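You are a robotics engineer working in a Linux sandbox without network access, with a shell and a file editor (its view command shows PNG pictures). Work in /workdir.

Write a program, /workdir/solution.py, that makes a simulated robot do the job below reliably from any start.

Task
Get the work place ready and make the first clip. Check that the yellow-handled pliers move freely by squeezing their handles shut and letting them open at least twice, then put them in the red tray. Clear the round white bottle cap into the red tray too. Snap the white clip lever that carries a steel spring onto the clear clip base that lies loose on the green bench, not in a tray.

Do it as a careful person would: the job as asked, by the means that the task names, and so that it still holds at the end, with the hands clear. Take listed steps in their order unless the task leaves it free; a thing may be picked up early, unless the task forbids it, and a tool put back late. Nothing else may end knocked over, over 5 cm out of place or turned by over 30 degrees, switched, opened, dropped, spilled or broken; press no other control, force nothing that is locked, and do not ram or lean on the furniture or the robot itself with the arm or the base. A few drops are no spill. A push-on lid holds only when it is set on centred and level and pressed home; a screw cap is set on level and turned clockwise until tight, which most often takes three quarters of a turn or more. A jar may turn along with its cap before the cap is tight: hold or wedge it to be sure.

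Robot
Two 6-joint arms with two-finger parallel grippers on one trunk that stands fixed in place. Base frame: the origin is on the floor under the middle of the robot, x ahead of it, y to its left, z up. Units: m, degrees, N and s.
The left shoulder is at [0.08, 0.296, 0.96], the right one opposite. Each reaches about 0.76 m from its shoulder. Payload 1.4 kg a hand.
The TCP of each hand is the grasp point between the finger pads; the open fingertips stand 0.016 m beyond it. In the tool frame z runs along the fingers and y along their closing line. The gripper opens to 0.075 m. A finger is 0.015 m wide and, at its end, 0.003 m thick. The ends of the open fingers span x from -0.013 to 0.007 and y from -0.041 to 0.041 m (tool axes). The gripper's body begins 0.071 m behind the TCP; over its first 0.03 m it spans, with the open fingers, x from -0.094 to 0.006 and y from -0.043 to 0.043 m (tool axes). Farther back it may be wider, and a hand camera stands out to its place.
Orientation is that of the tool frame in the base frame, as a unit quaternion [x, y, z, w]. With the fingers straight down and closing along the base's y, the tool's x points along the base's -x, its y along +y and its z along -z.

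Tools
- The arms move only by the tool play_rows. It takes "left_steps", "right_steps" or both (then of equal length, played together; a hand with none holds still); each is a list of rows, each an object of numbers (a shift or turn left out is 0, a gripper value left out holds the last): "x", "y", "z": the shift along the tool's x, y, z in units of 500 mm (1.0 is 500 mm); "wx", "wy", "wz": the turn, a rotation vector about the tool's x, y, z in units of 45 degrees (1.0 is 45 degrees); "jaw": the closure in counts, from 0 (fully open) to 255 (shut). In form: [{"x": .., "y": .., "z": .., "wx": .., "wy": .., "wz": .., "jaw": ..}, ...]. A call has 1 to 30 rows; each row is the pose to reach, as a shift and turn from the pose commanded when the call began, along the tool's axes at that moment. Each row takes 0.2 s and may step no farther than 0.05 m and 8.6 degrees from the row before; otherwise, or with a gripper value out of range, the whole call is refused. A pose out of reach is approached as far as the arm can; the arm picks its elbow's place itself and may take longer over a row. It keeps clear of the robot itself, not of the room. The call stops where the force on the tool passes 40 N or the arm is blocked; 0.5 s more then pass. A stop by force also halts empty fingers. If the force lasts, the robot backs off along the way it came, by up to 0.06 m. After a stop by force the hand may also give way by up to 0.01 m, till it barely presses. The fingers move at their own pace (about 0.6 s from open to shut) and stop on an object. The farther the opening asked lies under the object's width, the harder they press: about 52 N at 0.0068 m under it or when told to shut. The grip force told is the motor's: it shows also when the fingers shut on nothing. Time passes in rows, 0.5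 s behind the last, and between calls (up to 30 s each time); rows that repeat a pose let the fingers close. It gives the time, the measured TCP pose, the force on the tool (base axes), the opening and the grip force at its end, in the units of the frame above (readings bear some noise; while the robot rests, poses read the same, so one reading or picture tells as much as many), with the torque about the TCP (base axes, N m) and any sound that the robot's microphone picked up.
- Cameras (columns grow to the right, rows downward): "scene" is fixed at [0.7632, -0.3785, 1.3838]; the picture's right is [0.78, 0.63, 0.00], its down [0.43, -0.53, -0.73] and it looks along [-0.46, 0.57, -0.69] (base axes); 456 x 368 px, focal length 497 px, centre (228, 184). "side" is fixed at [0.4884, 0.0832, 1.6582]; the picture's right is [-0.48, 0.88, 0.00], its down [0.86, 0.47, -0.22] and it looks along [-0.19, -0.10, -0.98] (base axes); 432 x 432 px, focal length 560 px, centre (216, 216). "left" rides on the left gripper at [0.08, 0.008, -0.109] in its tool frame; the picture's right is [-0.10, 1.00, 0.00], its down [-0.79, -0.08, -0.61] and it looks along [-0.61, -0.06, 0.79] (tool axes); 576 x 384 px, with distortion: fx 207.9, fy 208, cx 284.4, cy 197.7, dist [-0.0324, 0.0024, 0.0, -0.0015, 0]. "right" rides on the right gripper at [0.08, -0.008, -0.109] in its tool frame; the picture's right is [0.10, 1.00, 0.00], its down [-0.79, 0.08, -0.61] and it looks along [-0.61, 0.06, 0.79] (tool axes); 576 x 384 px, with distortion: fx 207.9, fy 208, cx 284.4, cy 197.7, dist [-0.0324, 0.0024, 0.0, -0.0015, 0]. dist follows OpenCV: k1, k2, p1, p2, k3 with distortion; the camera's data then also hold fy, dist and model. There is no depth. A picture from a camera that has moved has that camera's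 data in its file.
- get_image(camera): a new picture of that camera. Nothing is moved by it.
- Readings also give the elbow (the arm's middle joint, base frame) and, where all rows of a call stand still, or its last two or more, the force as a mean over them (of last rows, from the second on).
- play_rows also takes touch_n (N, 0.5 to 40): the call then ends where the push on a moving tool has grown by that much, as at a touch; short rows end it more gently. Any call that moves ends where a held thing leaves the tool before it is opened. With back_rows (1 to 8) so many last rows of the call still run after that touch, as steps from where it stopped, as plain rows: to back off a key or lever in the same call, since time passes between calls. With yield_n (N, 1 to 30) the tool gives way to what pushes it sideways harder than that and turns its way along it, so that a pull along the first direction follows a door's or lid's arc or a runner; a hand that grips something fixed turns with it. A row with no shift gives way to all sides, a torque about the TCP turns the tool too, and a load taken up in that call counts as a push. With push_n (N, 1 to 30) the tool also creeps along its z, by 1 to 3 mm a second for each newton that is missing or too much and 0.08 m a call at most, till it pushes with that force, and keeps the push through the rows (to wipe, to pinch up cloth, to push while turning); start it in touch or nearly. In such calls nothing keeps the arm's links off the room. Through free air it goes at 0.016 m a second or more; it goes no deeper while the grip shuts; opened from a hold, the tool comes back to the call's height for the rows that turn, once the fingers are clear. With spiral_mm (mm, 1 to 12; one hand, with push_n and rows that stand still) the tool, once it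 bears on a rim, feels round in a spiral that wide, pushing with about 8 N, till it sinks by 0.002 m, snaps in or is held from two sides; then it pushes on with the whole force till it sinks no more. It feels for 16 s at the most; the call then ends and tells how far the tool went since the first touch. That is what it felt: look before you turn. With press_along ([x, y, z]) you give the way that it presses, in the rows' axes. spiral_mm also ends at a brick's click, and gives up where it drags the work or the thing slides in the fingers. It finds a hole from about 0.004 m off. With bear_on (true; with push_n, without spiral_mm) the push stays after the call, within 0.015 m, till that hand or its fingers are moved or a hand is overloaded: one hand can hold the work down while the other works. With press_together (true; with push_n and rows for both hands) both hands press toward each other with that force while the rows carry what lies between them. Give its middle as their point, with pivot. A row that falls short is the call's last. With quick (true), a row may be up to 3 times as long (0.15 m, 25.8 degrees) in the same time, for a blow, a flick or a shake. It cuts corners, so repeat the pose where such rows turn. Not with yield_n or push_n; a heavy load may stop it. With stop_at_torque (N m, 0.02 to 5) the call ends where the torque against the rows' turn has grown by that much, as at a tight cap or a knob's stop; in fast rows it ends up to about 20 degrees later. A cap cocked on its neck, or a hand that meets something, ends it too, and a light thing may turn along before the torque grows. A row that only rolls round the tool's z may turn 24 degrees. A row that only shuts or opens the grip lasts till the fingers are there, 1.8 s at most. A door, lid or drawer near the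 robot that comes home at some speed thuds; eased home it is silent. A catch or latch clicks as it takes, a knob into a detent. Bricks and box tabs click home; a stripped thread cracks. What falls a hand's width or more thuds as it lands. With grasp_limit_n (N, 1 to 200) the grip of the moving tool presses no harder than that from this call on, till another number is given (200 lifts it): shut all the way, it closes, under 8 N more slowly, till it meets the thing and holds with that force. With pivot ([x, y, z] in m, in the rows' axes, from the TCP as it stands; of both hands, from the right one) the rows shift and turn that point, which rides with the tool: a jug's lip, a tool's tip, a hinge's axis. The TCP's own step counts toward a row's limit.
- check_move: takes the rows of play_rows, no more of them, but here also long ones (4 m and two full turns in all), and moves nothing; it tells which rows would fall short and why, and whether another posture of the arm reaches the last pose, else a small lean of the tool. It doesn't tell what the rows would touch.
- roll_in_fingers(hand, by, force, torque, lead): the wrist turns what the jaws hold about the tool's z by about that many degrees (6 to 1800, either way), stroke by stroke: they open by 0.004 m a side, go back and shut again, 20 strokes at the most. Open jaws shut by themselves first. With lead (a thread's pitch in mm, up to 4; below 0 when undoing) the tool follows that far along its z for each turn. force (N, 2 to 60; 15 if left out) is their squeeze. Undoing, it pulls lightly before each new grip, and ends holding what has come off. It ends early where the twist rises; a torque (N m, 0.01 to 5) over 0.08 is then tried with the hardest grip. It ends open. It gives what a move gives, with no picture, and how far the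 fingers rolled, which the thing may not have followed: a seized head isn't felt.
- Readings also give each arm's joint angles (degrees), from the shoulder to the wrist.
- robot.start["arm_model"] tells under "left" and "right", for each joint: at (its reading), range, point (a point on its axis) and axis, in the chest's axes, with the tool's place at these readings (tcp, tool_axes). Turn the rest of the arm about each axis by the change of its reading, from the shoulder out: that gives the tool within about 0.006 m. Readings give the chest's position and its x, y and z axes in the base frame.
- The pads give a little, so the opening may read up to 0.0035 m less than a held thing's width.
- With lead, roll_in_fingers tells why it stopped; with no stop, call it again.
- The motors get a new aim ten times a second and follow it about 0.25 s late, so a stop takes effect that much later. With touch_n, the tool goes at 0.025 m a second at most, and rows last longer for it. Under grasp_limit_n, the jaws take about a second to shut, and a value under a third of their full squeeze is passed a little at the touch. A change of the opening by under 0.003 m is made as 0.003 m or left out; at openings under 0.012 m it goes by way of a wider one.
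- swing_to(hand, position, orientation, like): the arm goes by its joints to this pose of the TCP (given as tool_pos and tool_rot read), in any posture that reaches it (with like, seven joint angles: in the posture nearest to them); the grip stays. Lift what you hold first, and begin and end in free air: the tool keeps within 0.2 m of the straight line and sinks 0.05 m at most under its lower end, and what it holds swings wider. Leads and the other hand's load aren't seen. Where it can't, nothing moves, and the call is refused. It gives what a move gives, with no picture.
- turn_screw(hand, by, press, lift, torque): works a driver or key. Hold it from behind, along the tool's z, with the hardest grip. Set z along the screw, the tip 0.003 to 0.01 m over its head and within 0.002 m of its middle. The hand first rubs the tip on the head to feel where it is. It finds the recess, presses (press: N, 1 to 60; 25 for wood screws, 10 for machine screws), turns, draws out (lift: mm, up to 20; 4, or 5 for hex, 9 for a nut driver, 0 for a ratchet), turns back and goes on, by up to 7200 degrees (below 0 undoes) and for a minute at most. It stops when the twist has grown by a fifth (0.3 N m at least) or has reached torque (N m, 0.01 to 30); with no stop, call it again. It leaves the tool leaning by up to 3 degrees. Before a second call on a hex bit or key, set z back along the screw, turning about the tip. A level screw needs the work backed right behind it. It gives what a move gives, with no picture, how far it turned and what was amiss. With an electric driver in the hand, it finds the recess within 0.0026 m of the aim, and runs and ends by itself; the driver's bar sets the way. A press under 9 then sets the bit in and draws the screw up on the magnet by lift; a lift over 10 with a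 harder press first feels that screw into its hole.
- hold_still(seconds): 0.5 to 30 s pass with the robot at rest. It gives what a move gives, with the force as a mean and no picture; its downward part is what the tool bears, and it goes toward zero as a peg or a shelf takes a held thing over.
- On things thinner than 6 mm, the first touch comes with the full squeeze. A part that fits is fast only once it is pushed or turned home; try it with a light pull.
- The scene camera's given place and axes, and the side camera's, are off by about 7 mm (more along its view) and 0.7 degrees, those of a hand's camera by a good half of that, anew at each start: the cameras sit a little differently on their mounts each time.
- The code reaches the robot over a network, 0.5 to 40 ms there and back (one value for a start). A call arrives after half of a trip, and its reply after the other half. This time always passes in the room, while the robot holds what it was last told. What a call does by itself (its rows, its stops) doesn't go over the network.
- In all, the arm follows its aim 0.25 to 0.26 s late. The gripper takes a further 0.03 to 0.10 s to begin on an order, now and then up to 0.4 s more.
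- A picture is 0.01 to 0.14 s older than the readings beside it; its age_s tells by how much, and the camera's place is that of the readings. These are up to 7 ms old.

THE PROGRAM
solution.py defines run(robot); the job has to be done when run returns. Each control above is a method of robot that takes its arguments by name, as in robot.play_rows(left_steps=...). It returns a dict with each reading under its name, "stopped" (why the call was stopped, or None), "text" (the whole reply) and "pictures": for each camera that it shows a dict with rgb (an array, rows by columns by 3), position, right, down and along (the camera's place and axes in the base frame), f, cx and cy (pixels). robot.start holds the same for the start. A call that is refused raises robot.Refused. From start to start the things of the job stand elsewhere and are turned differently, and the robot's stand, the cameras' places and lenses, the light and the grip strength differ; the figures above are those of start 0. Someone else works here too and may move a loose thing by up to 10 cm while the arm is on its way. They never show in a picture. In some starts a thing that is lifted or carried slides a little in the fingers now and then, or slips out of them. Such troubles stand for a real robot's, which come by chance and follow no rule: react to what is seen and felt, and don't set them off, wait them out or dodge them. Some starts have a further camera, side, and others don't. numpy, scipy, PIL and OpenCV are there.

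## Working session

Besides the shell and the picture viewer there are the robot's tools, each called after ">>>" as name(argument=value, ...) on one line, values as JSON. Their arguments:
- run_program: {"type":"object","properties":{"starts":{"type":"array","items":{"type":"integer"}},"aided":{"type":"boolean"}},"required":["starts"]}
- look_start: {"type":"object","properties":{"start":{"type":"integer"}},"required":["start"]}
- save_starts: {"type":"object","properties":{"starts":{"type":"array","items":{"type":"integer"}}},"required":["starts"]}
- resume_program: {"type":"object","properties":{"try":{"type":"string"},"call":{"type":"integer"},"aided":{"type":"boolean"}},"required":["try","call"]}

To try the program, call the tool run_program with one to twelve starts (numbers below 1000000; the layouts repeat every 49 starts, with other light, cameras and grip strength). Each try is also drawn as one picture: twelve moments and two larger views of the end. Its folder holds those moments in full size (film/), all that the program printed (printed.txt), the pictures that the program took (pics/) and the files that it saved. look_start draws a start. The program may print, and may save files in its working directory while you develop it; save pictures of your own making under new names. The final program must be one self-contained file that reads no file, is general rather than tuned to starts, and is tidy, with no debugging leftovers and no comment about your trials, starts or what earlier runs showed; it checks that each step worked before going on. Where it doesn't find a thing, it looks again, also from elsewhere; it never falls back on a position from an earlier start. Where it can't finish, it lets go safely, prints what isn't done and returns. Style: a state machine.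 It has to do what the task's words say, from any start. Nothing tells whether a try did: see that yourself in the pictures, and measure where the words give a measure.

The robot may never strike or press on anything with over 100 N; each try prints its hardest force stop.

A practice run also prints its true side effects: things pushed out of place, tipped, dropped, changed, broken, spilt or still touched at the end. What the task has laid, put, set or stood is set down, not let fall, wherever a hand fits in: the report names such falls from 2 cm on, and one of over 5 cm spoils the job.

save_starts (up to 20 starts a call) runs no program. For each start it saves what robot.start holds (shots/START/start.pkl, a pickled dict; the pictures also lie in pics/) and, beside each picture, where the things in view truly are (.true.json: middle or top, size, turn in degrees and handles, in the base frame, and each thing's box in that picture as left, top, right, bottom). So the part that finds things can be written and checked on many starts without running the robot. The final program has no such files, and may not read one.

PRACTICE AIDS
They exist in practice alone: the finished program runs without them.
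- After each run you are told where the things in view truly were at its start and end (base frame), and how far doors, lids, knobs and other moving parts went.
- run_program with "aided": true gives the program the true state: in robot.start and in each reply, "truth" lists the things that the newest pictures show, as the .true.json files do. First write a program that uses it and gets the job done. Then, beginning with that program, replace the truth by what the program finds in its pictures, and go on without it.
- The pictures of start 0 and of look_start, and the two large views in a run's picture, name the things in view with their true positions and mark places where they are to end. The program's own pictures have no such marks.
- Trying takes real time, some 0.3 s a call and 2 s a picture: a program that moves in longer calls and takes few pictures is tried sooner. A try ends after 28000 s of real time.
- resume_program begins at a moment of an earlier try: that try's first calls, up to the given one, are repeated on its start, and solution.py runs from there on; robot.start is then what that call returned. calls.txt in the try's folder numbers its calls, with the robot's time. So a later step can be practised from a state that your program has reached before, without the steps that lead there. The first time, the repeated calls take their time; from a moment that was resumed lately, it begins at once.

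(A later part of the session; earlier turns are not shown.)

```bash
cd /workdir; cat src/c_things.py src/d_map.py
```

```text
# ---------------------------------------------------------------- the things of the job

def lever_shape():
    """x points to the thumb pad; the origin is the middle of the plate."""
    plate = mirrored([(11.4, 4.0), (5.4, 9.4), (0.05, 8.8), (0.05, 5.6), (-2.6, 5.6), (-2.6, 7.9), (-9.95, 7.6),
                      (-11.4, 5.6)])
    return Shape(prism(2, 1, plate, -0.4, 0.4) + face(3, box(-8.2, -2.4, -4.7, 4.7), 0.4)
                 + face(4, box(8.25, 8.85, -2, 2), 0.4))


def base_shape():
    """x points to the round end with the hole."""
    plate = mirrored(np.vstack([arc(8.7, 0, 7.06, 0, 128, 8), [(-1.05, 7.1), (-14.3, 7.1), (-15.75, 5.0)]]))
    patches = face(1, plate, 0) + face(1, plate, 1.6) + walls(2, plate, 0, plate, 1.6)
    for hole in (arc(10.25, 0, 1.9, count=12), box(-10.7, -5.25, 3.45, 4.2), box(-10.7, -5.25, -4.2, -3.45)):
        patches += face(0, hole, 0.8)
    patches += prism(3, 3, box(-14.55, -11.55, -4.8, 4.8), 1.6, 2.3) + prism(3, 3, box(-4.8, -3.2, -7.1, 7.1), 1.6, 3.4)
    for side in (1, -1):
        patches += prism(4, 4, box(-4.8, -3.2, 5.9 * side, 7.1 * side), 1.6, 6.1)
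    return Shape(patches)


def pliers_shape():
    """x points from the pivot to the handles."""
    spine = np.array([(15.1, 8.3), (22, 16.1), (31, 22.7), (41, 26.9), (51, 28.7), (61, 28.3), (73.7, 24.9)])
    radius = np.array([[4.1, 5.0, 4.5, 4.4, 4.3, 4.1, 2.6]]).T
    along = np.gradient(spine, axis=0)
    across = along[:, ::-1] * [-1, 1] / np.linalg.norm(along, axis=1, keepdims=True)
    steel = mirrored([(16, 4.1), (13, 11.2), (3, 6.7), (-10, 9.4), (-42.9, 8.6), (-42.9, 7.3), (-6.1, 1)])
    patches = prism(2, 2, steel, 3, 7)
    for side in ([1, 1], [1, -1]):
        for angle in np.radians([-60, -30, 0, 30, 60]):
            width = across * radius * np.cos(angle)
            patches += face(1, np.vstack([spine + width, (spine - width)[::-1]]) * side, 5 + 4.7 * np.sin(angle))
    return Shape(patches)


def tray_shape():
    rim = rounded_box(111.8, 87.4, 10.9)
    return Shape(walls(2, rounded_box(100.5, 74, 9), 0, rim, 28) + face(3, rim, 28)
                 + face(1, rounded_box(101, 76.6, 5.5), 28))


def finger_shape(side):
    """In the tool's axes with the jaws shut; a section is z, far x, inner y and outer y."""
    sections = [(17, 2, 1.7, 2.9), (14.5, -5.9, 0.9, 3.7), (-1.5, -19, 0.9, 6.5), (-13.5, -29.7, 0.9, 8.8),
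                (-31.5, -41, 0.9, 18.8)]
    pad = [[(far, inner, z), (6, inner, z)] for z, far, inner, _ in sections]
    edge = [[(6, inner, z), (6, outer, z)] for z, _, inner, outer in sections]
    return Shape([(material, np.array(a + b[::-1]) * [MM, side * MM, MM])
                  for material, lines in ((1, pad), (2, edge)) for a, b in zip(lines, lines[1:])])


def whiteness(rgb):
    return rgb.min(-1) - 0.5 * np.abs(rgb[..., 1] - rgb[..., 0])


def yellowness(rgb):
    return rgb[..., :2].min(-1) - rgb[..., 2]


def redness(rgb):
    return rgb[..., 0] - rgb[..., 1:].max(-1)


def is_bench(rgb):
    red, green, blue = np.moveaxis(rgb, -1, 0)
    return (green - red > 0.05 * green + 3) & (blue - green < 0.3 * (green - red) + 0.03 * green)


def is_red(rgb):
    return redness(rgb) > 0.25 * rgb[..., 0] + 5


class Kind:
    """How a thing looks: `rest` is its pose lying on the bench, `mark` the point by which it is located,
    `period` the turn after which it looks the same, and `tint` the colour measure that makes it stand out."""

    def __init__(self, name, shape, mark, period, tint, rest=None):
        self.name, self.shape, self.period, self.tint = name, shape, period, tint
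        self.mark, self.rest = np.array(mark) * MM, rest or Pose()
        self.outline = self.rest(shape.points)
        self.radius = np.linalg.norm((self.outline - self.mark)[:, :2], axis=1).max()
        self.cell = max(1.2 * MM, self.radius / 30)

    def parts(self, pose):
        return [(self.shape, pose @ self.rest)]

    def stencil(self, yaw):
        """The thing from above, and the zone in which that is compared."""
        half = int(self.radius / self.cell) + 5
        canvas = np.zeros((8 * half + 4,) * 2, np.uint8)
        plan = ((self.outline - self.mark) @ turn(z=yaw).T)[:, :2] / self.cell * 4 + 4 * half + 1.5
        for material, corners in zip(self.shape.materials, np.split(np.round(plan).astype(np.int32), self.shape.cuts)):
            if material == 1 or self.tint is not yellowness:
                cv2.fillPoly(canvas, [corners], 255 * (material > 0))
        stencil = cv2.resize(canvas, (2 * half + 1,) * 2, interpolation=cv2.INTER_AREA).astype(np.float32) / 255
        zone = cv2.dilate((stencil > 0.3).astype(np.float32), cv2.getStructuringElement(cv2.MORPH_ELLIPSE, (9, 9)))
        return cv2.GaussianBlur(stencil, (0, 0), 0.7), zone / zone.sum()


LEVER = Kind("lever", lever_shape(), (0, 0, 3.5), 360, whiteness, Pose((0, 0, 3.5 * MM), turn(y=13)))
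BASE = Kind("base", base_shape(), (0, 0, 1.6), 360, whiteness)
CAP = Kind("cap", Shape(prism(2, 1, arc(0, 0, 14.15), 0, 11)), (0, 0, 8), 0, whiteness)
PLIERS = Kind("pliers", pliers_shape(), (30, 0, 5), 360, yellowness)
TRAY = Kind("tray", tray_shape(), (0, 0, 24), 180, redness)
KINDS = (TRAY, PLIERS, CAP, BASE, LEVER)
GOOD_LIKENESS = 0.8
FINGERS = {side: finger_shape(side) for side in (1, -1)}


def fingers_at(tool, gap):
    return [(shape, tool @ Pose((0, side * gap / 2, 0))) for side, shape in FINGERS.items()]


def likely_poses(view, kind, centre, radius, yaws, ground):
    """Poses near a place at which the picture, laid flat on the bench, resembles the thing from above."""
    steps = np.arange(-radius - kind.radius, radius + kind.radius, kind.cell)
    x, y = np.meshgrid(centre[0] + steps, centre[1] + steps)
    grid = np.dstack([x, y, np.full(x.shape, BENCH_Z + kind.mark[2])])
    known = view.sample(view.hidden, grid, outside=1) == 0
    if not known.any():
        return []
    rgb = view.sample(view.rgb, grid)
    plan = kind.tint(rgb)
    plan[~known] = np.median(plan[known])
    scores = []
    for yaw in yaws:
        stencil, zone = kind.stencil(yaw)
        stencil -= (stencil * zone).sum()
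        spread = cv2.filter2D(plan * plan, -1, zone) - cv2.filter2D(plan, -1, zone) ** 2
        scores.append(cv2.filter2D(plan, -1, stencil * zone) / np.sqrt((stencil ** 2 * zone).sum() * (spread + 100)))
    ring = cv2.circle(np.zeros_like(zone), (len(zone) // 2,) * 2, len(zone) // 2 - 1, 1, 2)
    on_ground = cv2.filter2D(np.float32(ground(rgb) | ~known), -1, ring / ring.sum()) > 0.5
    best = np.max(scores, 0) * on_ground * (np.hypot(x - centre[0], y - centre[1]) < radius)
    rows, cols = np.nonzero((best > max(0.45, best.max() - 0.15)) & (best >= cv2.dilate(best, np.ones((9, 9)))))
    poses = []
    for row, col in sorted(zip(rows, cols), key=lambda at: -best[at])[:3]:
        rot = turn(z=yaws[np.argmax([score[row, col] for score in scores])])
        poses.append(Pose(grid[row, col] - rot @ kind.mark, rot))
    return poses


class Sighting:
    """A thing's shape fitted to a picture, starting from a pose near the right one."""

    def __init__(self, view, kind, guess):
        self.view, self.kind = view, kind
        mark = guess(kind.mark)
        ray = mark - view.pose.pos
        pixel = np.linalg.norm(ray) / view.focal[0]
        self.size = kind.radius / pixel
        match = Match(view, kind.parts(guess), margin=9)

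        def pose_at(x):
            match.blur = 0.3 + 0.25 * np.exp(x[4])
            rot = turn(z=x[2] * bool(kind.period)) @ guess.rot
            return Pose(mark + pixel * np.array([x[0], x[1], 0]) + ray * x[3] - rot @ kind.mark, rot)

        self.pose = pose_at(match.refine(lambda x: kind.parts(pose_at(x)),
                                         steps=[0.3, 0.3, 20 / self.size, 0.3 / self.size, 0.3],
                                         spread=[10, 10, 20, 0.002 if kind in (TRAY, PLIERS) else 0.02, 1]))
        self.likeness = match.likeness(kind.parts(self.pose), kind.tint)
        self.quality = match.quality
        self.shown = view.shows(self.pose(kind.outline))
        self.measure = self.measure_of(view.pose, self.pose)

    def measure_of(self, camera, pose):
        """Column and row of the thing, the direction of its axis in the picture and the log of its range."""
        mark = pose(self.kind.mark)
        middle, ahead = self.view.pixels([mark, mark + 0.01 * pose.rot[:, 0]], camera)
        return np.r_[middle, heading(ahead - middle), np.log(np.linalg.norm(mark - camera.pos))]


def best_sighting(view, kind, centre, radius, yaws=None, ground=is_bench):
    """The best fit of a thing near a place, unless it is poor or another white thing fits there better."""
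    def best_fit(what, at, within, turns):
        turns = np.arange(0, what.period or 1, 15) if turns is None else turns
        fits = [Sighting(view, what, pose) for pose in likely_poses(view, what, at, within, turns, ground)]
        return sorted((fit for fit in fits if fit.shown > 0.7), key=lambda fit: -fit.likeness)

    for fit in best_fit(kind, centre, radius, yaws):
        if fit.likeness < GOOD_LIKENESS:
            break
        rivals = [other for other in KINDS if other is not kind and other.tint is kind.tint and yaws is None]
        if all(rival.likeness < fit.likeness for other in rivals
               for rival in best_fit(other, fit.pose(kind.mark), 0.008, None)):
            return fit
    return None

# ---------------------------------------------------------------- what is known of arms, cameras and things

WORK_CENTRE, WORK_RADIUS = (0.48, 0.0), 0.34
PLAY = np.array([0.12, 0.12, 0.12, 0.15, 0.15, 0.15])


def gravity_load(joints):
    """Rough torque of the arm's weight on each joint, about 1 where it is greatest."""
    _, shoulder, elbow, pitch, side, _ = np.radians(joints)
    hand = 0.26 * np.sin(shoulder + elbow + pitch)
    forearm = hand + 0.6 * np.sin(shoulder + elbow - 0.24)
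    return np.array([0, forearm + 0.74 * np.sin(shoulder), forearm, hand, -0.2 * np.sin(side), 0])


class Estimate:
    """A Kalman filter over the errors of the arms and cameras and the places of the things on the bench."""

    def __init__(self):
        self.slots, self.x, self.cov = {}, np.zeros(0), np.zeros((0, 0))
        for hand in HANDS:
            self.reset((hand, "zero"), [2, 2, 2, 3, 3, 4])
            self.reset((hand, "sag"), [0.1, 1, 1, 1, 1, 0.1])
            self.reset((hand, "play"), PLAY)
            self.reset((hand, "root"), [6 * MM] * 3)
            self.reset((hand, "camera"), [4 * MM] * 3 + [0.4] * 3)
        for camera in ("scene", "side"):
            self.reset((camera, "camera"), [9 * MM] * 3 + [0.8] * 3)

    def __getitem__(self, key):
        return self.x[self.slots[key]]

    def reset(self, key, spread, value=0.0):
        if key not in self.slots:
            self.slots[key] = np.arange(len(spread)) + len(self.x)
            self.x, self.cov = np.pad(self.x, (0, len(spread))), np.pad(self.cov, (0, len(spread)))
        at = self.slots[key]
        self.x[at], self.cov[at], self.cov[:, at] = value, 0, 0
        self.cov[at, at] = np.square(spread)

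    def fade(self, hand, kept):
        """An arm that has moved keeps only a part of the play that was seen in it."""
        at = self.slots[hand, "play"]
        self.x[at] *= kept
        self.cov[at] *= kept
        self.cov[:, at] *= kept
        self.cov[at, at] += (1 - kept ** 2) * PLAY ** 2

    def slopes(self, owners, function):
        value = function()
        slopes = np.zeros((len(value), len(self.x)))
        for index in np.concatenate([at for key, at in self.slots.items() if key[0] in owners]):
            self.x[index] += 1e-5
            slopes[:, index] = (function() - value) / 1e-5
            self.x[index] -= 1e-5
        return value, slopes

    def update(self, owners, residual, noise, gate=5.0):
        """Take in a measurement; returns False, and changes nothing, if it is too far from what is expected."""
        before = self.x.copy()
        for _ in range(3):
            value, slopes = self.slopes(owners, residual)
            surprise = value - slopes @ (self.x - before)
            spread = slopes @ self.cov @ slopes.T + np.diag(np.square(noise))
            gain = np.linalg.solve(spread, slopes @ self.cov).T
            self.x = before - gain @ surprise
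        if surprise @ np.linalg.solve(spread, surprise) > gate ** 2:
            self.x = before
            return False
        self.cov -= gain @ spread @ gain.T
        return True

    def bend(self, hand, joints):
        return self[hand, "zero"] + self[hand, "play"] + self[hand, "sag"] * gravity_load(joints)

    def tool(self, hand, joints):
        """Where the tool truly is at these joint readings."""
        return forward(hand, joints + self.bend(hand, joints)).moved(self[hand, "root"])

    def joints_for(self, hand, tool):
        """The joint readings at which the tool is truly at this pose."""
        joints = inverse(hand, tool.moved(-self[hand, "root"]))
        return joints - self.bend(hand, joints - self.bend(hand, joints))

    def lens(self, view):
        """A camera on its mount; the mount of a fixed camera is the room."""
        error = self[view.name, "camera"]
        return Pose(view.mount.pos + error[:3], turn(*error[3:]) @ view.mount.rot)

    def camera(self, view):
        return self.tool(view.name, view.joints) @ self.lens(view) if view.name in HANDS else self.lens(view)

    def knows(self, kind):
        return (kind, "place") in self.slots

    def place(self, kind):
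        x, y, yaw = self[kind, "place"]
        return on_bench((x, y), yaw)

    def forget(self, kind):
        self.slots.pop((kind, "place"), None)

    def expect(self, kind, pose, spread=0.05):
        self.reset((kind, "place"), [spread, spread, 1000 * spread], [*pose.pos[:2], pose.yaw])

    def doubt(self, view, kind):
        """How far (m) from its expected place a thing may show in this view."""
        mark = lambda: self.camera(view).inv()(self.place(kind)(kind.mark))
        _, slopes = self.slopes((view.name, kind), mark)
        return np.sqrt(np.trace(slopes @ self.cov @ slopes.T))

    def take_sighting(self, sighting):
        view, kind = sighting.view, sighting.kind

        def residual():
            rest = sighting.measure_of(self.camera(view), self.place(kind)) - sighting.measure
            return np.r_[rest[:2], wrap(rest[2] * 360 / kind.period) * kind.period / 360 if kind.period else 0, rest[3]]

        off = np.linalg.norm(residual()[:2])
        pixel = 0.3 + 0.01 * sighting.size + 0.02 * off + 3 * (1 - sighting.shown)
        ranged = kind in (LEVER, BASE) and sighting.shown > 0.95
        noise = [pixel, pixel, 0.5 + 60 * pixel / sighting.size, 0.005 + 0.3 / sighting.size if ranged else 10]
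        return self.update((view.name, kind), residual, noise)

    def take_fingertips(self, view):
        """Learn where a hand's camera sits from where its open fingers show."""
        tips = np.array([[6, 1000 * view.gap / 2 + 2, 14], [6, -1000 * view.gap / 2 - 2, 14]]) * MM
        own = view.from_pose(self.lens(view))
        window = own.pixels(np.vstack([tips * [1, 1.4, 1], tips * [1, 1.3, -0.6]]))
        match = Match(own, fingers_at(Pose(), view.gap), margin=22, window=window)
        drawn = match.cover(fingers_at(Pose(), view.gap)).sum(1).reshape(match.rgb.shape[:2])[16:-16, 16:-16]
        corner = cv2.minMaxLoc(cv2.matchTemplate(-np.log(match.rgb.max(2) + 20), drawn, cv2.TM_CCOEFF_NORMED))[3]
        shift = (np.array(corner) - 16) / own.focal * np.linalg.norm(own.pose.pos - tips.mean(0))

        def tool_at(x):
            return Pose(own.pose.rot @ (x + [*shift, 0]))

        match = Match(own, fingers_at(tool_at(np.zeros(3)), view.gap), margin=7, window=window + np.array(corner) - 16)
        tool = tool_at(match.refine(lambda x: fingers_at(tool_at(x), view.gap), [2e-4, 2e-4, 5e-4], [0.01] * 3))
        seen = own.pixels(tool(tips))
        return match.quality > 0.9 and self.update(
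            (view.name,), lambda: (own.pixels(tips, self.lens(view)) - seen).ravel(), [0.4, 0.8] * 2, gate=4.0)


class Eyes:
    """Takes pictures and keeps the estimate in step with them."""

    def __init__(self, robot, estimate, arms):
        self.robot, self.estimate, self.arms = robot, estimate, arms
        self.fixed = [name for name in ("scene", "side") if name in robot.start["pictures"]]
        self.mounts = {hand: read_pose(robot.start, hand).inv() @ View(hand, robot.start["pictures"][hand]).told
                       for hand in HANDS}
        self.last_joints = {hand: np.zeros(6) for hand in HANDS}
        self.views = []

    def view(self, name, picture=None):
        view = View(name, picture or self.robot.get_image(camera=name)["pictures"][name])
        view.mount = self.mounts.get(name, view.told)
        if name in HANDS:
            view.gap, view.joints = self.arms[name].gap, self.arms[name].joints
            moved = np.abs(view.joints - self.last_joints[name]).max()
            self.estimate.fade(name, np.exp(-np.sqrt(moved / 15)))
            self.last_joints[name] = view.joints
            if view.gap > 0.07:
                self.estimate.take_fingertips(view)
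            view.pose = self.estimate.lens(view)
            for shape, pose in fingers_at(Pose(), view.gap):
                for corners in np.split(pose(shape.points), shape.cuts):
                    view.hide(corners)
            view.hidden[int(view.pixels([0.006, 0, -0.03])[1]):] = 1
            view.hidden = cv2.dilate(view.hidden, np.ones((5, 5), np.uint8))
        view.pose = self.estimate.camera(view)
        return view

    def track(self, view, kind):
        """See a thing where it is expected, and learn from that."""
        place = self.estimate.place(kind)
        if view.shows(place(kind.outline)) < 0.7:
            return None
        radius = 0.006 + 2.5 * self.estimate.doubt(view, kind)
        yaws = place.yaw + np.array([-10, 0, 10]) if kind.period else [0]
        return self.learn(best_sighting(view, kind, place(kind.mark), radius, yaws))

    def search(self, view, kind):
        """Look for a thing on the whole work place, wherever it was before."""
        sighting = best_sighting(view, kind, WORK_CENTRE, WORK_RADIUS)
        if sighting:
            mark = sighting.pose(kind.mark)
            self.estimate.expect(kind, sighting.pose.moved(view.onto_height(mark, BENCH_Z + kind.mark[2]) - mark))
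        return self.learn(sighting)

    def learn(self, sighting):
        if sighting is None or not self.estimate.take_sighting(sighting):
            return None
        sighting.view.pose = self.estimate.camera(sighting.view)
        return sighting

    def scan(self, view, kinds=KINDS):
        """Track the known ones among these things, then search for the others; returns those that were seen."""
        known = [kind for kind in kinds if self.estimate.knows(kind)]
        seen = [kind for kind in known if self.track(view, kind)]
        return seen + [kind for kind in kinds if kind not in known and self.search(view, kind)]
```

```bash
cd /workdir; cat src/e_arm.py dev/rec.py dev/clip0.py dev/s7.py dev/s9.py
```

```text
# ---------------------------------------------------------------- moving an arm

PARKED = {"left": np.array([0, 10, 90, 80, 0, 0.0]), "right": np.array([-10, 10, 90, 80, 0, 0.0])}
JOINT_RANGE = np.array([[-120, -80, 16, -87.5, -88, -118], [120, 118, 170, 87.5, 88, 118]])
FRICTION_LAG = np.array([0.25, 0.75, 0.45, 0.28, 0.35, 0.3])
FINGERTIP = np.array([0.0, 0.0, TIP_Z])


def hand_at(tip, facing, lean=0.0, bank=0.0):
    """Tool pose with its fingertips at `tip` and its camera toward `facing`, leant that way and banked aside."""
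    rot = turn(z=facing) @ turn(y=lean) @ turn(x=180 + bank)
    return Pose(np.asarray(tip) - rot @ FINGERTIP, rot)


def between(start, end, share):
    return Pose(start.pos + share * (end.pos - start.pos), turn(*share * turn_of(end.rot @ start.rot.T)) @ start.rot)


def apart(one, other):
    """Distance (m) and turn (degrees) between two poses."""
    return np.linalg.norm(one.pos - other.pos), np.linalg.norm(turn_of(one.rot @ other.rot.T))


class Arm:
    """Moves one arm to true poses, allowing for its joints' errors and friction."""

    def __init__(self, hand, robot, estimate):
        self.hand, self.robot, self.estimate = hand, robot, estimate
        self.read(robot.start)
        self.command = self.joints

    def read(self, reply):
        self.reply = reply
        self.joints = inverse(self.hand, read_pose(reply, self.hand))
        self.gap = reply[self.hand + "_finger_gap"]
        self.force = np.array(reply[self.hand + "_ft_force"])

    @property
    def tool(self):
        return self.estimate.tool(self.hand, self.joints)

    def play(self, path, gap=None, **options):
        """Run through joint commands, one to a row; returns False if the arm was stopped on the way."""
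        for first in range(0, len(path), 30):
            origin, rows = forward(self.hand, self.command).inv(), []
            for joints in path[first:first + 30]:
                step = origin @ forward(self.hand, joints)
                rows.append(dict(zip(("x", "y", "z", "wx", "wy", "wz"), map(float, [*step.pos / 0.5, *turn_of(step.rot) / 45]))))
                if gap is not None:
                    rows[-1]["jaw"] = int(round(255 * np.clip(1 - gap / FULL_GAP, 0, 1)))
            self.read(self.robot.play_rows(**{self.hand + "_steps": rows}, **options))
            cut_short = bool(self.reply["stopped"]) or "out of reach" in self.reply["text"]
            self.command = self.joints if cut_short or "push_n" in options else path[first:first + 30][-1]
            if cut_short:
                return False
        return True

    def follow(self, waypoints, pace=0.04, **options):
        """Pass through joint readings, each joint commanded ahead by its friction."""
        path, reached, command = [], self.joints, self.command
        for joints in waypoints:
            goal = np.clip(joints + FRICTION_LAG * np.tanh((joints - reached) / 0.1), *JOINT_RANGE)
            probes = [forward(self.hand, command + (goal - command) * share) for share in np.linspace(0, 1, 9)]
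            count = int(8 * np.max(np.array([apart(a, b) for a, b in zip(probes, probes[1:])]) / [pace, 7.5])) + 1
            path += [command + (goal - command) * (row + 1) / count for row in range(count)]
            reached, command = joints, goal
        return self.play(path, **options)

    def line(self, start, end, spacing=0.02):
        count = int(np.max(np.array(apart(start, end)) / [spacing, 7])) + 1
        return [self.estimate.joints_for(self.hand, between(start, end, (row + 1) / count)) for row in range(count)]

    def glide(self, tool, spacing=0.02, **options):
        return self.follow(self.line(self.tool, tool, spacing), **options)

    def settle(self, tool, within, tries=12):
        """Nudge the joints till the fingertips are within (sideways, upward) of a pose."""
        goal = self.estimate.joints_for(self.hand, tool)
        for _ in range(tries):
            miss = tool(FINGERTIP) - self.tool(FINGERTIP)
            if np.hypot(*miss[:2]) < within[0] and abs(miss[2]) < within[1] and apart(tool, self.tool)[1] < 1:
                return True
            error, lead = goal - self.joints, self.command - self.joints
            way = np.sign(error) * (np.abs(error) > 0.03)
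            push = way * np.maximum(way * lead, 0.7 * FRICTION_LAG) + way * np.maximum(np.abs(error), 0.06)
            if not self.play([self.joints + np.where(way, push, 0.5 * lead)]):
                return False
        return False

    def lower_onto(self, height, beyond=0.012):
        """Sink till something holds the hand up; the fingertips are expected to stop near this height."""
        start = self.tool
        aim = height - 0.004
        while aim > height - beyond - 0.001:
            goal = start.moved((aim - start(FINGERTIP)[2]) * UP)
            self.follow(self.line(self.tool, goal, 0.002), pace=0.004)
            if self.tool(FINGERTIP)[2] - aim > 0.0035 and self.force[2] > 3.5:
                return True
            aim -= 0.002
        return False

    def grip(self, gap, rows=1, **options):
        self.play([self.command] * rows, gap=gap, **options)
        return self.gap

import pickle, time
np.set_printoptions(precision=2,suppress=True,linewidth=200)
class Rec:
    """records all calls"""
    def __init__(s,robot):
        s.r=robot; s.start=robot.start; s.Refused=robot.Refused; s.log=[('start',{},robot.start)]; s.truth={}; s.note(robot.start)
    def note(s,r):
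        for t in r.get('truth',[]): s.truth[t['name']]=t
    def __getattr__(s,n):
        def f(**k):
            r=getattr(s.r,n)(**k); s.log.append((n,k,r)); s.note(r)
            snd=[l for l in r.get('text','').split('\n') if 'sound' in l.lower() or 'microph' in l.lower() or 'out of reach' in l]
            if r.get('stopped') or snd: print('   [call %d]'%(len(s.log)-1),r.get('stopped'),snd)
            return r
        return f
    def save(s): pickle.dump(s.log,open('log.pkl','wb'))
    def tp(s,n):
        t=s.truth[{'tray':'red reject tray','pliers':'long-nose pliers','cap':'white bottle cap','base':'clear clip base','lever':'sprung white clip lever'}[n]]
        return np.array(t['centre'])*1000,t['yaw'],t['tilt']
def chatty(E):
    old=E.take_sighting
    def ts(s):
        r=s.measure_of(E.camera(s.view),E.place(s.kind))-s.measure; ok=old(s)
        print('      %s:%s[%.1f %.1f %.1f %.1f%%|%.2f]%s'%(s.view.name,s.kind.name,r[0],r[1],wrap(r[2]) if s.kind.period else 0,r[3]*100,s.likeness,'' if ok else ' REJ')); return ok
    E.take_sighting=ts
def command_at(folder,call,h):
    L=pickle.load(open(f'/workdir/runs/{folder}/log.pkl','rb')); cmd=read_pose(L[0][2],h)
    for n,k,r in L[1:call+1]:
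        if n=='play_rows' and h+'_steps' in k:
            s=k[h+'_steps'][-1]; cmd=cmd@Pose(np.array([s['x'],s['y'],s['z']])*.5,turn(s['wx']*45,s['wy']*45,s['wz']*45))
            if r['stopped'] or 'push_n' in k: cmd=read_pose(r,h)
    return inverse(h,cmd)
def dump_state(rb,E,arms,eyes,tag,**more):
    slots={(getattr(a,'name',a),b):v for (a,b),v in E.slots.items()}
    pickle.dump(dict(slots=slots,x=E.x,cov=E.cov,arms={h:(a.command,a.reply) for h,a in arms.items()},mounts={h:(m.pos,m.rot) for h,m in eyes.mounts.items()},fixed=eyes.fixed,last=eyes.last_joints,more={k:((v.pos,v.rot) if isinstance(v,Pose) else v) for k,v in more.items()}),open('state_%s.pkl'%tag,'wb'))
    print('STATE',tag,'call',len(rb.log)-1)
def load_state(rb,path):
    S=pickle.load(open('/workdir/runs/'+path,'rb')); E=Estimate(); K={k.name:k for k in KINDS}
    E.slots={(K.get(a,a),b):v for (a,b),v in S['slots'].items()}; E.x,E.cov=S['x'],S['cov']; arms={}
    for h,(c,r) in S['arms'].items():
        a=Arm.__new__(Arm); a.hand,a.robot,a.estimate=h,rb,E; a.read(r); a.command=c; arms[h]=a
    eyes=Eyes.__new__(Eyes); eyes.robot,eyes.estimate,eyes.arms=rb,E,arms; eyes.fixed=S['fixed']; eyes.last_joints=S['last']; eyes.mounts={h:Pose(*m) for h,m in S['mounts'].items()}
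    return E,arms,eyes,{k:(Pose(*v) if isinstance(v,tuple) else v) for k,v in S['more'].items()}
SEAT=Pose((-.0028,0,.004))
FL=Pose((0,0,0),turn(x=180))
def pp(P): return 'pos %s rot %s'%(P.pos*1000,turn_of(P.rot))
def held_fit(view,E,guess,spread=(3,.5,.5,2,4,4)):
    own=view.from_pose(E.lens(view)); F=fingers_at(Pose(),view.gap)
    m=Match(own,F+[(LEVER.shape,guess)],margin=8,window=own.pixels(guess(LEVER.shape.points)))
    def pose(x):
        m.blur=.3+.25*np.exp(x[6]); return Pose(guess.pos+x[:3]*MM,turn(*x[3:6])@guess.rot)
    x=m.refine(lambda x:F+[(LEVER.shape,pose(x))],[.2,.2,.3,2,1.5,1,.3],list(spread)+[1],rounds=14)
    return pose(x),m.quality,x
def base_shift(view,E,held):
    "base pose as seen, lever masked"
    old=view.hidden.copy(); view.hidden[:]=0; view.hide(E.tool(view.name,view.joints)(held(LEVER.shape.points)))
    view.hidden=np.maximum(old,cv2.dilate(view.hidden,np.ones((4,4),np.uint8)))
    B=E.place(BASE); m=Match(view,BASE.parts(B),margin=10)
    def pose(x): m.blur=.3+.25*np.exp(x[2]); return B@Pose([x[0]*MM,x[1]*MM,0])
    x=m.refine(lambda x:BASE.parts(pose(x)),[.2,.2,.3],[5,5,1],rounds=14)
    return pose(x),m.quality
def nudge(arm,shift,point):
    js=[1,3,4]; P=lambda q:forward(arm.hand,q)(point)
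    J=np.array([P(arm.joints+np.eye(6)[j]*.1)-P(arm.joints) for j in js]).T/.1
    d=np.linalg.solve(J,shift); c=arm.command.copy()
    for j,dj,n in zip(js,d,np.linalg.norm(J,axis=0)):
        if abs(dj)*n>.00015:
            w=np.sign(dj); c[j]+=dj+w*max(0,.45*FRICTION_LAG[j]-w*(c[j]-arm.joints[j]))
    return arm.play([c])
class T:
    def __init__(s,rb,E,L): s.rb,s.E,s.L=rb,E,L
    def rep(s,g,tag=''): L=s.L; print(tag,'miss',(L.tool(FINGERTIP)-g(FINGERTIP))*1000,'tip',(L.tool(FINGERTIP)-[0,0,.75])*1000,'F',L.force,'gap %.1f'%(L.gap*1000),'call',len(s.rb.log)-1)
    def tr(s):
        (a,ya,ta),(b,yb,tb)=s.rb.tp('lever'),s.rb.tp('base'); return 'TRUE rel %s %d %d base %s %d %d'%((a-b)@turn(z=yb)+[2.8,0,-1],wrap(ya-yb),ta,b,yb,tb)
STIFF=np.radians([80,80,80,10,10,10])
def press(arm,at,force,point):
    P=lambda q:forward(arm.hand,q)(point)
    J=np.array([P(at+np.eye(6)[j]*.1)-P(at) for j in range(6)])/np.radians(.1)
    goal=arm.joints+(J@(-force*UP))/STIFF
    return arm.play([arm.command+(goal-arm.command)*s for s in (.33,.67,1)])
def run(robot):
    rb=Rec(robot); E=Estimate()
    L,R=Arm('left',rb,E),Arm('right',rb,E); arms={'left':L,'right':R}; eyes=Eyes(rb,E,arms); t=T(rb,E,L)
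    def look(kinds=KINDS): v=eyes.view('left'); eyes.scan(v,kinds); return v
    try:
        for c in eyes.fixed[::-1]+['left']: eyes.scan(eyes.view(c,picture=rb.start['pictures'][c]))
        R.follow([PARKED['right']])
        for q in ([-32,33,80,57,0,-25],[-20,33,85,60,0,70]):
            L.follow([np.array(q,float)]); look()
        chatty(E)
        def grasp(h,x=-.008): P=E.place(LEVER); return hand_at(P([x,0,h]),P.yaw,18)
        L.glide(grasp(.05),gap=.030); look()
        g=grasp(.012); L.glide(g); t.rep(g); look([LEVER])
        for i in range(5):
            g=grasp(.009); nudge(L,g(FINGERTIP)-L.tool(FINGERTIP),FINGERTIP); t.rep(g)
        print(L.lower_onto(.75)); t.rep(g,'touch')
        print(E.update(('left',),lambda:np.array([E.tool('left',L.joints)(FINGERTIP)[2]-.7515]),[.0005]))
        look([LEVER])
        for i in range(5):
            g=grasp(.0035); nudge(L,g(FINGERTIP)-L.tool(FINGERTIP),FINGERTIP); t.rep(g)
        look([LEVER]); dump_state(rb,E,arms,eyes,'open')
        guess=L.tool.inv()@E.place(LEVER)@LEVER.rest; print('guess',pp(FL@guess))
        L.grip(0,rows=5,grasp_limit_n=4); t.rep(g,'shut');eyes.view('left'); print(t.tr()); L.grip(0,rows=2,grasp_limit_n=35); t.rep(g,'shut'); E.forget(LEVER); eyes.view('left'); print(t.tr())
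        g=L.tool.moved([0,0,.018]); L.glide(g,spacing=.003); t.rep(g,'lift'); v=look([BASE]); print(t.tr())
        guess=Pose([guess.pos[0],0,guess.pos[2]],turn(x=180)@turn(y=-5))
        held,q,x=held_fit(v,E,guess); print('held',pp(FL@held),q,x,'world tilt',np.degrees(np.arcsin(-(L.tool@held).rot[2,0])))
        def over(dx,dy,h): return (E.place(BASE)@Pose([dx,dy,h])@SEAT)@held.inv()
        g=over(-.028,0,.012); L.glide(g); t.rep(g); v=look([BASE]); print(t.tr())
        h2,q,x=held_fit(v,E,guess); print('held',pp(FL@h2),q,x,'world tilt',np.degrees(np.arcsin(-(L.tool@h2).rot[2,0])))
        dump_state(rb,E,arms,eyes,'behind',held=held)
    finally:
        rb.save()
def run(robot):
    rb=Rec(robot); E,arms,eyes,M=load_state(rb,'019_start3/state_behind.pkl'); L=arms['left']; t=T(rb,E,L)
    HINGE=np.array([-.0013,0,0]); rng=np.random.default_rng(0); out=[]
    try:
        v=eyes.view('left'); guess=Pose([.0058,0,.0127],turn(x=180)@turn(y=-5.9))
        held,q,x=held_fit(v,E,guess,(3,.3,.3,.3,.3,1))
        def over(dx,dy,h): return (E.place(BASE)@Pose([dx,dy,h])@Pose(rot=turn(z=-2))@SEAT)@held.inv()
        def rel(say=''):
            v=eyes.view('left'); B,q=base_shift(v,E,held); r=(B@SEAT).inv()@L.tool@held
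            e=r(HINGE)-HINGE
            if say: print(say,len(rb.log)-1,'xc %.2f y %.2f z %.2f'%(e[0]*1000+.5*(3.5-e[2]*1000),e[1]*1000,e[2]*1000),'Fz',L.force[2],t.tr())
            return e,B
        for k in range(40):
            if k%5==0:
                L.glide(L.tool.moved(.005*UP),spacing=.003)
                g=over(-.024,0,.009); L.glide(g); E.expect(BASE,E.place(BASE),.005); v=eyes.view('left'); eyes.track(v,BASE); print('base yaw',E.place(BASE).yaw,t.tr())
                g=over(0,0,.010); L.glide(g,spacing=.005)
            aim=np.array([-.6,.15])+rng.uniform(-1,1,2)*[.5,.5]
            for i in range(8):
                e,B=rel(); d=np.r_[aim,5.5]*MM-e
                if np.hypot(*d[:2])<.0006 and e[2]<.0065: break
                nudge(L,B.rot@(d*.6),held(HINGE))
            press(L,L.joints,4,held(HINGE)); e,B=rel('touch')
            if e[2]<.0018: print('   IN')
            press(L,L.joints,-3.5,held(HINGE))
            for i in range(4):
                dz=.0056-((B@SEAT).inv()@L.tool@held)(HINGE)[2]
                if dz<.0007: break
                nudge(L,dz*UP*.7,held(HINGE))
    finally:
        rb.save()
```

```bash
cd /workdir; cat runs/026_start3/printed.txt | cut -c1-170; cat dev/load.py dev/show.py dev/s8.py; ls runs
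```

```text
base yaw 157.3705966124637 TRUE rel [-24.9    1.28   7.  ] 0 2 base [419.  57. 753.] 157 0
touch 16 xc 1.05 y -0.15 z 1.41 Fz 3.3 TRUE rel [-0.36 -0.2   1.  ] -1 3 base [418.  58. 754.] 158 2
   IN
touch 29 xc -1.58 y 0.04 z 3.90 Fz 4.2 TRUE rel [-1.27 -0.64  3.  ] 0 3 base [418.  58. 754.] 157 3
touch 41 xc -1.11 y 0.70 z 3.81 Fz 3.5 TRUE rel [0.16 1.01 4.  ] 1 4 base [419.  58. 753.] 156 1
touch 45 xc -1.86 y 1.42 z 3.74 Fz 2.7 TRUE rel [-1.67  0.2   3.  ] 1 3 base [418.  58. 754.] 156 2
touch 64 xc 0.95 y -0.10 z 1.89 Fz 2.0 TRUE rel [0.57 0.14 2.  ] 0 4 base [418.  58. 753.] 157 1
base yaw 156.92291112216458 TRUE rel [-26.24   1.3    9.  ] 0 3 base [418.  58. 753.] 156 0
touch 87 xc -0.43 y -1.52 z 5.38 Fz 3.7 TRUE rel [ 0.47 -2.13  5.  ] 0 2 base [418.  57. 754.] 156 8
touch 106 xc 0.44 y -0.31 z 3.73 Fz 2.6 TRUE rel [ 0.97 -0.81  4.  ] 0 2 base [418.  58. 753.] 156 1
touch 112 xc 0.48 y -0.02 z 2.25 Fz 1.1 TRUE rel [0.57 0.1  1.  ] 0 2 base [417.  60. 754.] 156 0
touch 131 xc 1.02 y -0.14 z 1.55 Fz 2.3 TRUE rel [0.57 0.1  2.  ] 0 2 base [416.  61. 753.] 156 1
   IN
touch 147 xc 0.43 y -0.02 z 2.69 Fz 1.5 TRUE rel [0.57 0.14 3.  ] -1 2 base [416.  62. 753.] 157 0
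base yaw 157.5416079428986 TRUE rel [-25.68   3.12   7.  ] -1 2 base [416.  62. 753.] 157 0
touch 159 xc -0.19 y -0.84 z 3.32 Fz 3.1 TRUE rel [ 0.96 -0.78  3.  ] 0 3 base [416.  62. 754.] 157 4
touch 169 xc -0.12 y 0.37 z 3.96 Fz 2.7 TRUE rel [0.57 0.14 4.  ] 0 3 base [415.  63. 753.] 157 1
touch 187 xc -1.73 y 0.44 z 3.56 Fz 2.5 TRUE rel [-1.66  0.28  4.  ] 0 3 base [415.  63. 753.] 157 3
touch 201 xc 0.11 y 0.58 z 3.55 Fz 2.2 TRUE rel [0.57 0.1  3.  ] 1 3 base [415.  63. 754.] 156 3
touch 207 xc -1.82 y 0.13 z 4.04 Fz 1.9 TRUE rel [-1.26 -0.71  4.  ] 1 3 base [415.  63. 753.] 156 1
base yaw 156.86548683498407 TRUE rel [-25.83   0.39  11.  ] 1 3 base [415.  63. 753.] 156 0
touch 225 xc 0.49 y 0.37 z 3.90 Fz 2.4 TRUE rel [ 0.97 -0.81  4.  ] 0 3 base [415.  63. 753.] 156 1
touch 244 xc 0.06 y 0.01 z 2.92 Fz 0.7 TRUE rel [0.57 0.1  3.  ] 0 3 base [414.  65. 753.] 156 0
touch 254 xc 3.96 y -0.13 z 1.51 Fz 1.9 TRUE rel [0.57 0.14 1.  ] -1 4 base [411.  68. 754.] 157 2
   IN
touch 275 xc 3.98 y -0.10 z 3.29 Fz 2.7 TRUE rel [0.56 0.06 4.  ] 1 3 base [411.  68. 753.] 155 1
touch 293 xc 8.31 y -0.08 z 1.74 Fz 1.7 TRUE rel [-0.35 -0.25  1.  ] -1 3 base [409.  69. 754.] 157 2
   IN
base yaw 156.1292095279803 TRUE rel [-29.82   1.34   8.  ] 1 3 base [409.  68. 753.] 155 0
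touch 313 xc -1.70 y 0.29 z 3.58 Fz 1.0 TRUE rel [-1.25 -0.78  4.  ] 1 2 base [409.  68. 753.] 155 2
touch 323 xc -0.04 y -0.01 z 3.70 Fz 3.7 TRUE rel [ 0.99 -0.85  4.  ] 1 2 base [409.  68. 753.] 155 2
touch 331 xc 0.77 y 0.33 z 4.01 Fz 3.3 TRUE rel [1.47 0.48 3.  ] 1 2 base [409.  69. 754.] 155 2
touch 350 xc 0.17 y 0.52 z 3.73 Fz 2.0 TRUE rel [0.56 0.02 4.  ] 2 3 base [408.  69. 753.] 154 2
touch 362 xc 0.11 y -0.11 z 3.76 Fz 2.9 TRUE rel [ 1.   -0.88  4.  ] 2 3 base [408.  69. 753.] 154 1
base yaw 154.6473642072997 TRUE rel [-24.47   1.16  10.  ] 2 3 base [409.  69. 753.] 154 0
touch 385 xc 0.88 y -0.89 z 4.17 Fz 2.4 TRUE rel [ 2.34 -1.34  3.  ] 0 2 base [409.  69. 754.] 154 0
touch 391 xc -0.20 y -0.49 z 3.41 Fz 1.3 TRUE rel [ 0.1  -1.32  3.  ] 0 3 base [408.  70. 754.] 154 4
touch 395 xc -1.70 y 0.30 z 3.59 Fz 2.4 TRUE rel [-1.67  0.04  3.  ] 0 3 base [408.  71. 754.] 154 2
touch 399 xc -0.20 y -0.12 z 3.04 Fz 2.4 TRUE rel [ 1.02 -0.91  4.  ] 1 3 base [408.  71. 753.] 153 2
touch 418 xc 0.66 y -0.20 z 3.82 Fz 3.1 TRUE rel [ 1.91 -0.45  4.  ] 1 3 base [408.  72. 753.] 153 1
base yaw 153.58999252758747 TRUE rel [-24.05   2.03  10.  ] 1 3 base [408.  72. 753.] 153 0
touch 436 xc 0.84 y -0.09 z 1.18 Fz 2.5 TRUE rel [ 0.56 -0.02  1.  ] 0 2 base [407.  73. 754.] 153 2
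   IN
touch 442 xc 0.47 y 0.01 z 2.07 Fz 1.4 TRUE rel [ 0.56 -0.02  2.  ] 0 2 base [406.  73. 753.] 153 0
touch 449 xc -0.04 y -0.04 z 3.32 Fz 2.3 TRUE rel [ 0.56 -0.06  4.  ] 1 2 base [405.  73. 753.] 152 2
touch 468 xc 5.73 y -0.38 z 1.52 Fz 1.8 TRUE rel [-0.33 -0.47  1.  ] 0 2 base [403.  75. 754.] 153 1
   IN
touch 475 xc 4.59 y -0.23 z 2.47 Fz 1.2 TRUE rel [ 0.56 -0.02  2.  ] 0 3 base [402.  76. 754.] 153 0
base yaw 152.65778651077432 TRUE rel [-31.2    0.04   9.  ] 1 3 base [401.  77. 753.] 152 0
touch 499 xc 0.69 y 0.52 z 3.71 Fz 2.5 TRUE rel [1.45 0.41 4.  ] 0 2 base [400.  76. 753.] 152 1
touch 517 xc 0.42 y -0.17 z 4.02 Fz 2.0 TRUE rel [ 0.56 -0.06  4.  ] 0 2 base [400.  76. 753.] 152 1
touch 523 xc -0.03 y 0.27 z 3.72 Fz 2.6 TRUE rel [ 0.56 -0.06  4.  ] 0 2 base [400.  76. 753.] 152 2
touch 539 xc -0.09 y 0.20 z 3.50 Fz 3.1 TRUE rel [ 0.57 -0.09  4.  ] 1 2 base [400.  76. 753.] 151 2
touch 545 xc -0.10 y -0.05 z 3.10 Fz 4.6 TRUE rel [ 0.57 -0.09  3.  ] 1 2 base [400.  76. 753.] 151 2
import pickle,sys,time,json,glob
for f in sorted(glob.glob('/workdir/src/[a-z]_*.py')): exec(compile(open(f).read(),f,'exec'))
np.set_printoptions(precision=2,suppress=True,linewidth=200)
TN={'tray':'red reject tray','pliers':'long-nose pliers','cap':'white bottle cap','base':'clear clip base','lever':'sprung white clip lever'}
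def true_poses(things):
    T={t['name']:t for t in things}; P={}
    for k,n in TN.items():
        if n in T: P[k]=on_bench(T[n]['centre'],T[n]['yaw'])
    if 'reject tray' in T and 'tray' not in P: P['tray']=on_bench(T['reject tray']['top'],T['reject tray']['yaw'])
    if 'pliers handle' in T and 'pliers' in P: P['pliers']=on_bench(T['pliers handle']['pivot'],T['long-nose pliers']['yaw']-3)
    return P
def shot_things(i,cams=('scene','side','left','right')):
    return sum([json.load(open(f'/workdir/shots/{i}/pics/000_{c}.true.json'))['things'] for c in cams],[])
def shot(i): return pickle.load(open(f'/workdir/shots/{i}/start.pkl','rb'))
def plot(series,title='',size=(420,300)):
    im=np.full((size[1],size[0],3),255,np.uint8); A=np.concatenate([np.ravel(s) for s in series]); lo,hi=A.min(),A.max()
    for s,c in zip(series,[(0,0,0),(255,0,0),(0,0,255),(0,160,0),(200,0,200)]):
        P=np.c_[np.linspace(8,size[0]-8,len(s)),size[1]-8-(np.array(s)-lo)/(hi-lo+1e-9)*(size[1]-30)].round().astype(np.int32)
        cv2.polylines(im,[P],False,c,1,cv2.LINE_AA); [cv2.circle(im,tuple(p),2,c,-1) for p in P]
    cv2.putText(im,'%s [%.2f..%.2f]'%(title,lo,hi),(3,14),0,.45,(0,0,0),1); return im
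def sheet(ims,N=3,name='a'):
    while len(ims)%N: ims.append(ims[0]*0)
    cv2.imwrite(f'/workdir/dev/{name}.png',np.vstack([np.hstack(ims[i:i+N]) for i in range(0,len(ims),N)]))
import sys,pickle,cv2,numpy as np
# usage: show.py run idx... ; env CROP=x0,x1,y0,y1 K=zoom
import os
L=pickle.load(open(f'/workdir/runs/{sys.argv[1]}/log.pkl','rb'))
P=[(i,k['camera'],r['pictures'][k['camera']]['rgb']) for i,(n,k,r) in enumerate(L) if n=='get_image']
print([(j,i,c) for j,(i,c,_) in enumerate(P)])
x0,x1,y0,y1=[int(a) for a in os.environ.get('CROP','0,576,0,384').split(',')]; K=float(os.environ.get('K',1)); N=int(os.environ.get('N',3))
ims=[]
for a in sys.argv[2:]:
    i,c,im=P[int(a)]; im=cv2.copyMakeBorder(im,0,500,0,600,0)[y0:y1,x0:x1]
    im=cv2.resize(im,None,fx=K,fy=K,interpolation=cv2.INTER_CUBIC); cv2.putText(im,f'{a}:{i}',(3,16),0,.6,(255,255,0),2); ims.append(im)
N=min(N,len(ims))
while len(ims)%N: ims.append(ims[0]*0)
cv2.imwrite('/workdir/dev/a.png',np.vstack([np.hstack(ims[i:i+N]) for i in range(0,len(ims),N)])[...,::-1])
def run(robot):
    rb=Rec(robot); E,arms,eyes,M=load_state(rb,'019_start3/state_behind.pkl'); L=arms['left']; t=T(rb,E,L)
    HINGE=np.array([-.0013,0,0])
    try:
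        v=eyes.view('left'); guess=Pose([.0058,0,.0127],turn(x=180)@turn(y=-5.9))
        held,q,x=held_fit(v,E,guess,(3,.3,.3,.3,.3,1))
        def over(dx,dy,h): return (E.place(BASE)@Pose([dx,dy,h])@SEAT)@held.inv()
        def rel(say=''):
            v=eyes.view('left'); B,q=base_shift(v,E,held); r=(B@SEAT).inv()@L.tool@held
            e=r(HINGE)-HINGE
            if say: print(say,'rel',e*1000,'F',L.force,t.tr())
            return e,B
        for dx,dy in OFFS:
            g=over(-.028,0,.010); L.glide(g); v=eyes.view('left'); eyes.track(v,BASE) or eyes.search(v,BASE)
            h2,q,x=held_fit(v,E,held,(3,.3,.3,.3,.3,1)); held=h2
            g=over(dx*MM,dy*MM,.010); L.glide(g,spacing=.005); h=8; log=[]
            for i in range(30):
                e,B=rel(); log.append(e*1000); off=np.hypot(*(e[:2]*1000-[dx,dy]))
                if off<.6 and (e[2]<.0038 or L.force[2]>3.5): break
                h=e[2]*1000-1.8 if off<.4 or (off<.8 and e[2]>.006) else max(5.5,min(h,e[2]*1000))
                nudge(L,B.rot@((np.array([dx,dy,h])*MM-e)*.6),held(HINGE))
            print(np.array(log).T.round(1))
            rel('try %g %g it %d'%(dx,dy,i)); at=L.joints
            for f in (5,9,12,15,18):
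                press(L,at,f,held(HINGE)); snap='heard' in L.reply['text']
                if snap or f in(12,18): rel('   %d %s'%(f,snap))
                if snap: return
            press(L,at,2,held(HINGE)); L.glide(L.tool.moved(.009*UP),spacing=.003)
    finally:
        rb.save()
004_start0
005_start3
006_start3
007_start3
008_start7
009_start9
010_start3
011_start3
012_start3
013_start3
014_start3
015_start3
016_start3
017_start3
018_start3
019_start3
020_start3
021_start3
022_start3
023_start3
024_start3
025_start3
026_start3
```

View /workdir/start0/pics/000_scene.png

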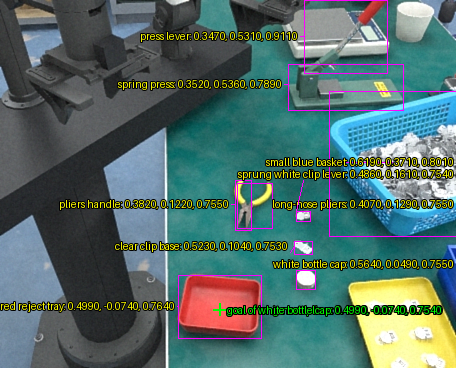

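```bash
cd /workdir; CROP=235,345,150,270 K=4 N=3 python3 dev/show.py 026_start3 1 2 6 7 13 14 | cut -c1-300; cat runs/026_start3/calls.txt | head -50 | tail -22 | cut -c1-150
```

```text
[(0, 1, 'left'), (1, 4, 'left'), (2, 6, 'left'), (3, 8, 'left'), (4, 10, 'left'), (5, 12, 'left'), (6, 14, 'left'), (7, 16, 'left'), (8, 19, 'left'), (9, 21, 'left'), (10, 23, 'left'), (11, 25, 'left'), (12, 27, 'left'), (13, 29, 'left'), (14, 31, 'left'), (15, 33, 'left'), (16, 35, 'left'), (17, 37
29 34.7 s play_rows
30 34.7 s get_image
31 34.7 s get_image
32 36.2 s play_rows
33 36.9 s play_rows
34 36.9 s get_image
35 38.8 s play_rows
36 38.8 s get_image
37 39.6 s play_rows
38 39.6 s get_image
39 40.4 s play_rows
40 40.4 s get_image
41 41.2 s play_rows
42 41.2 s get_image
43 42.0 s play_rows
44 42.0 s get_image
45 43.2 s play_rows
46 43.2 s get_image
47 44.5 s play_rows
48 45.2 s play_rows
49 45.2 s get_image
50 46.0 s play_rows
```

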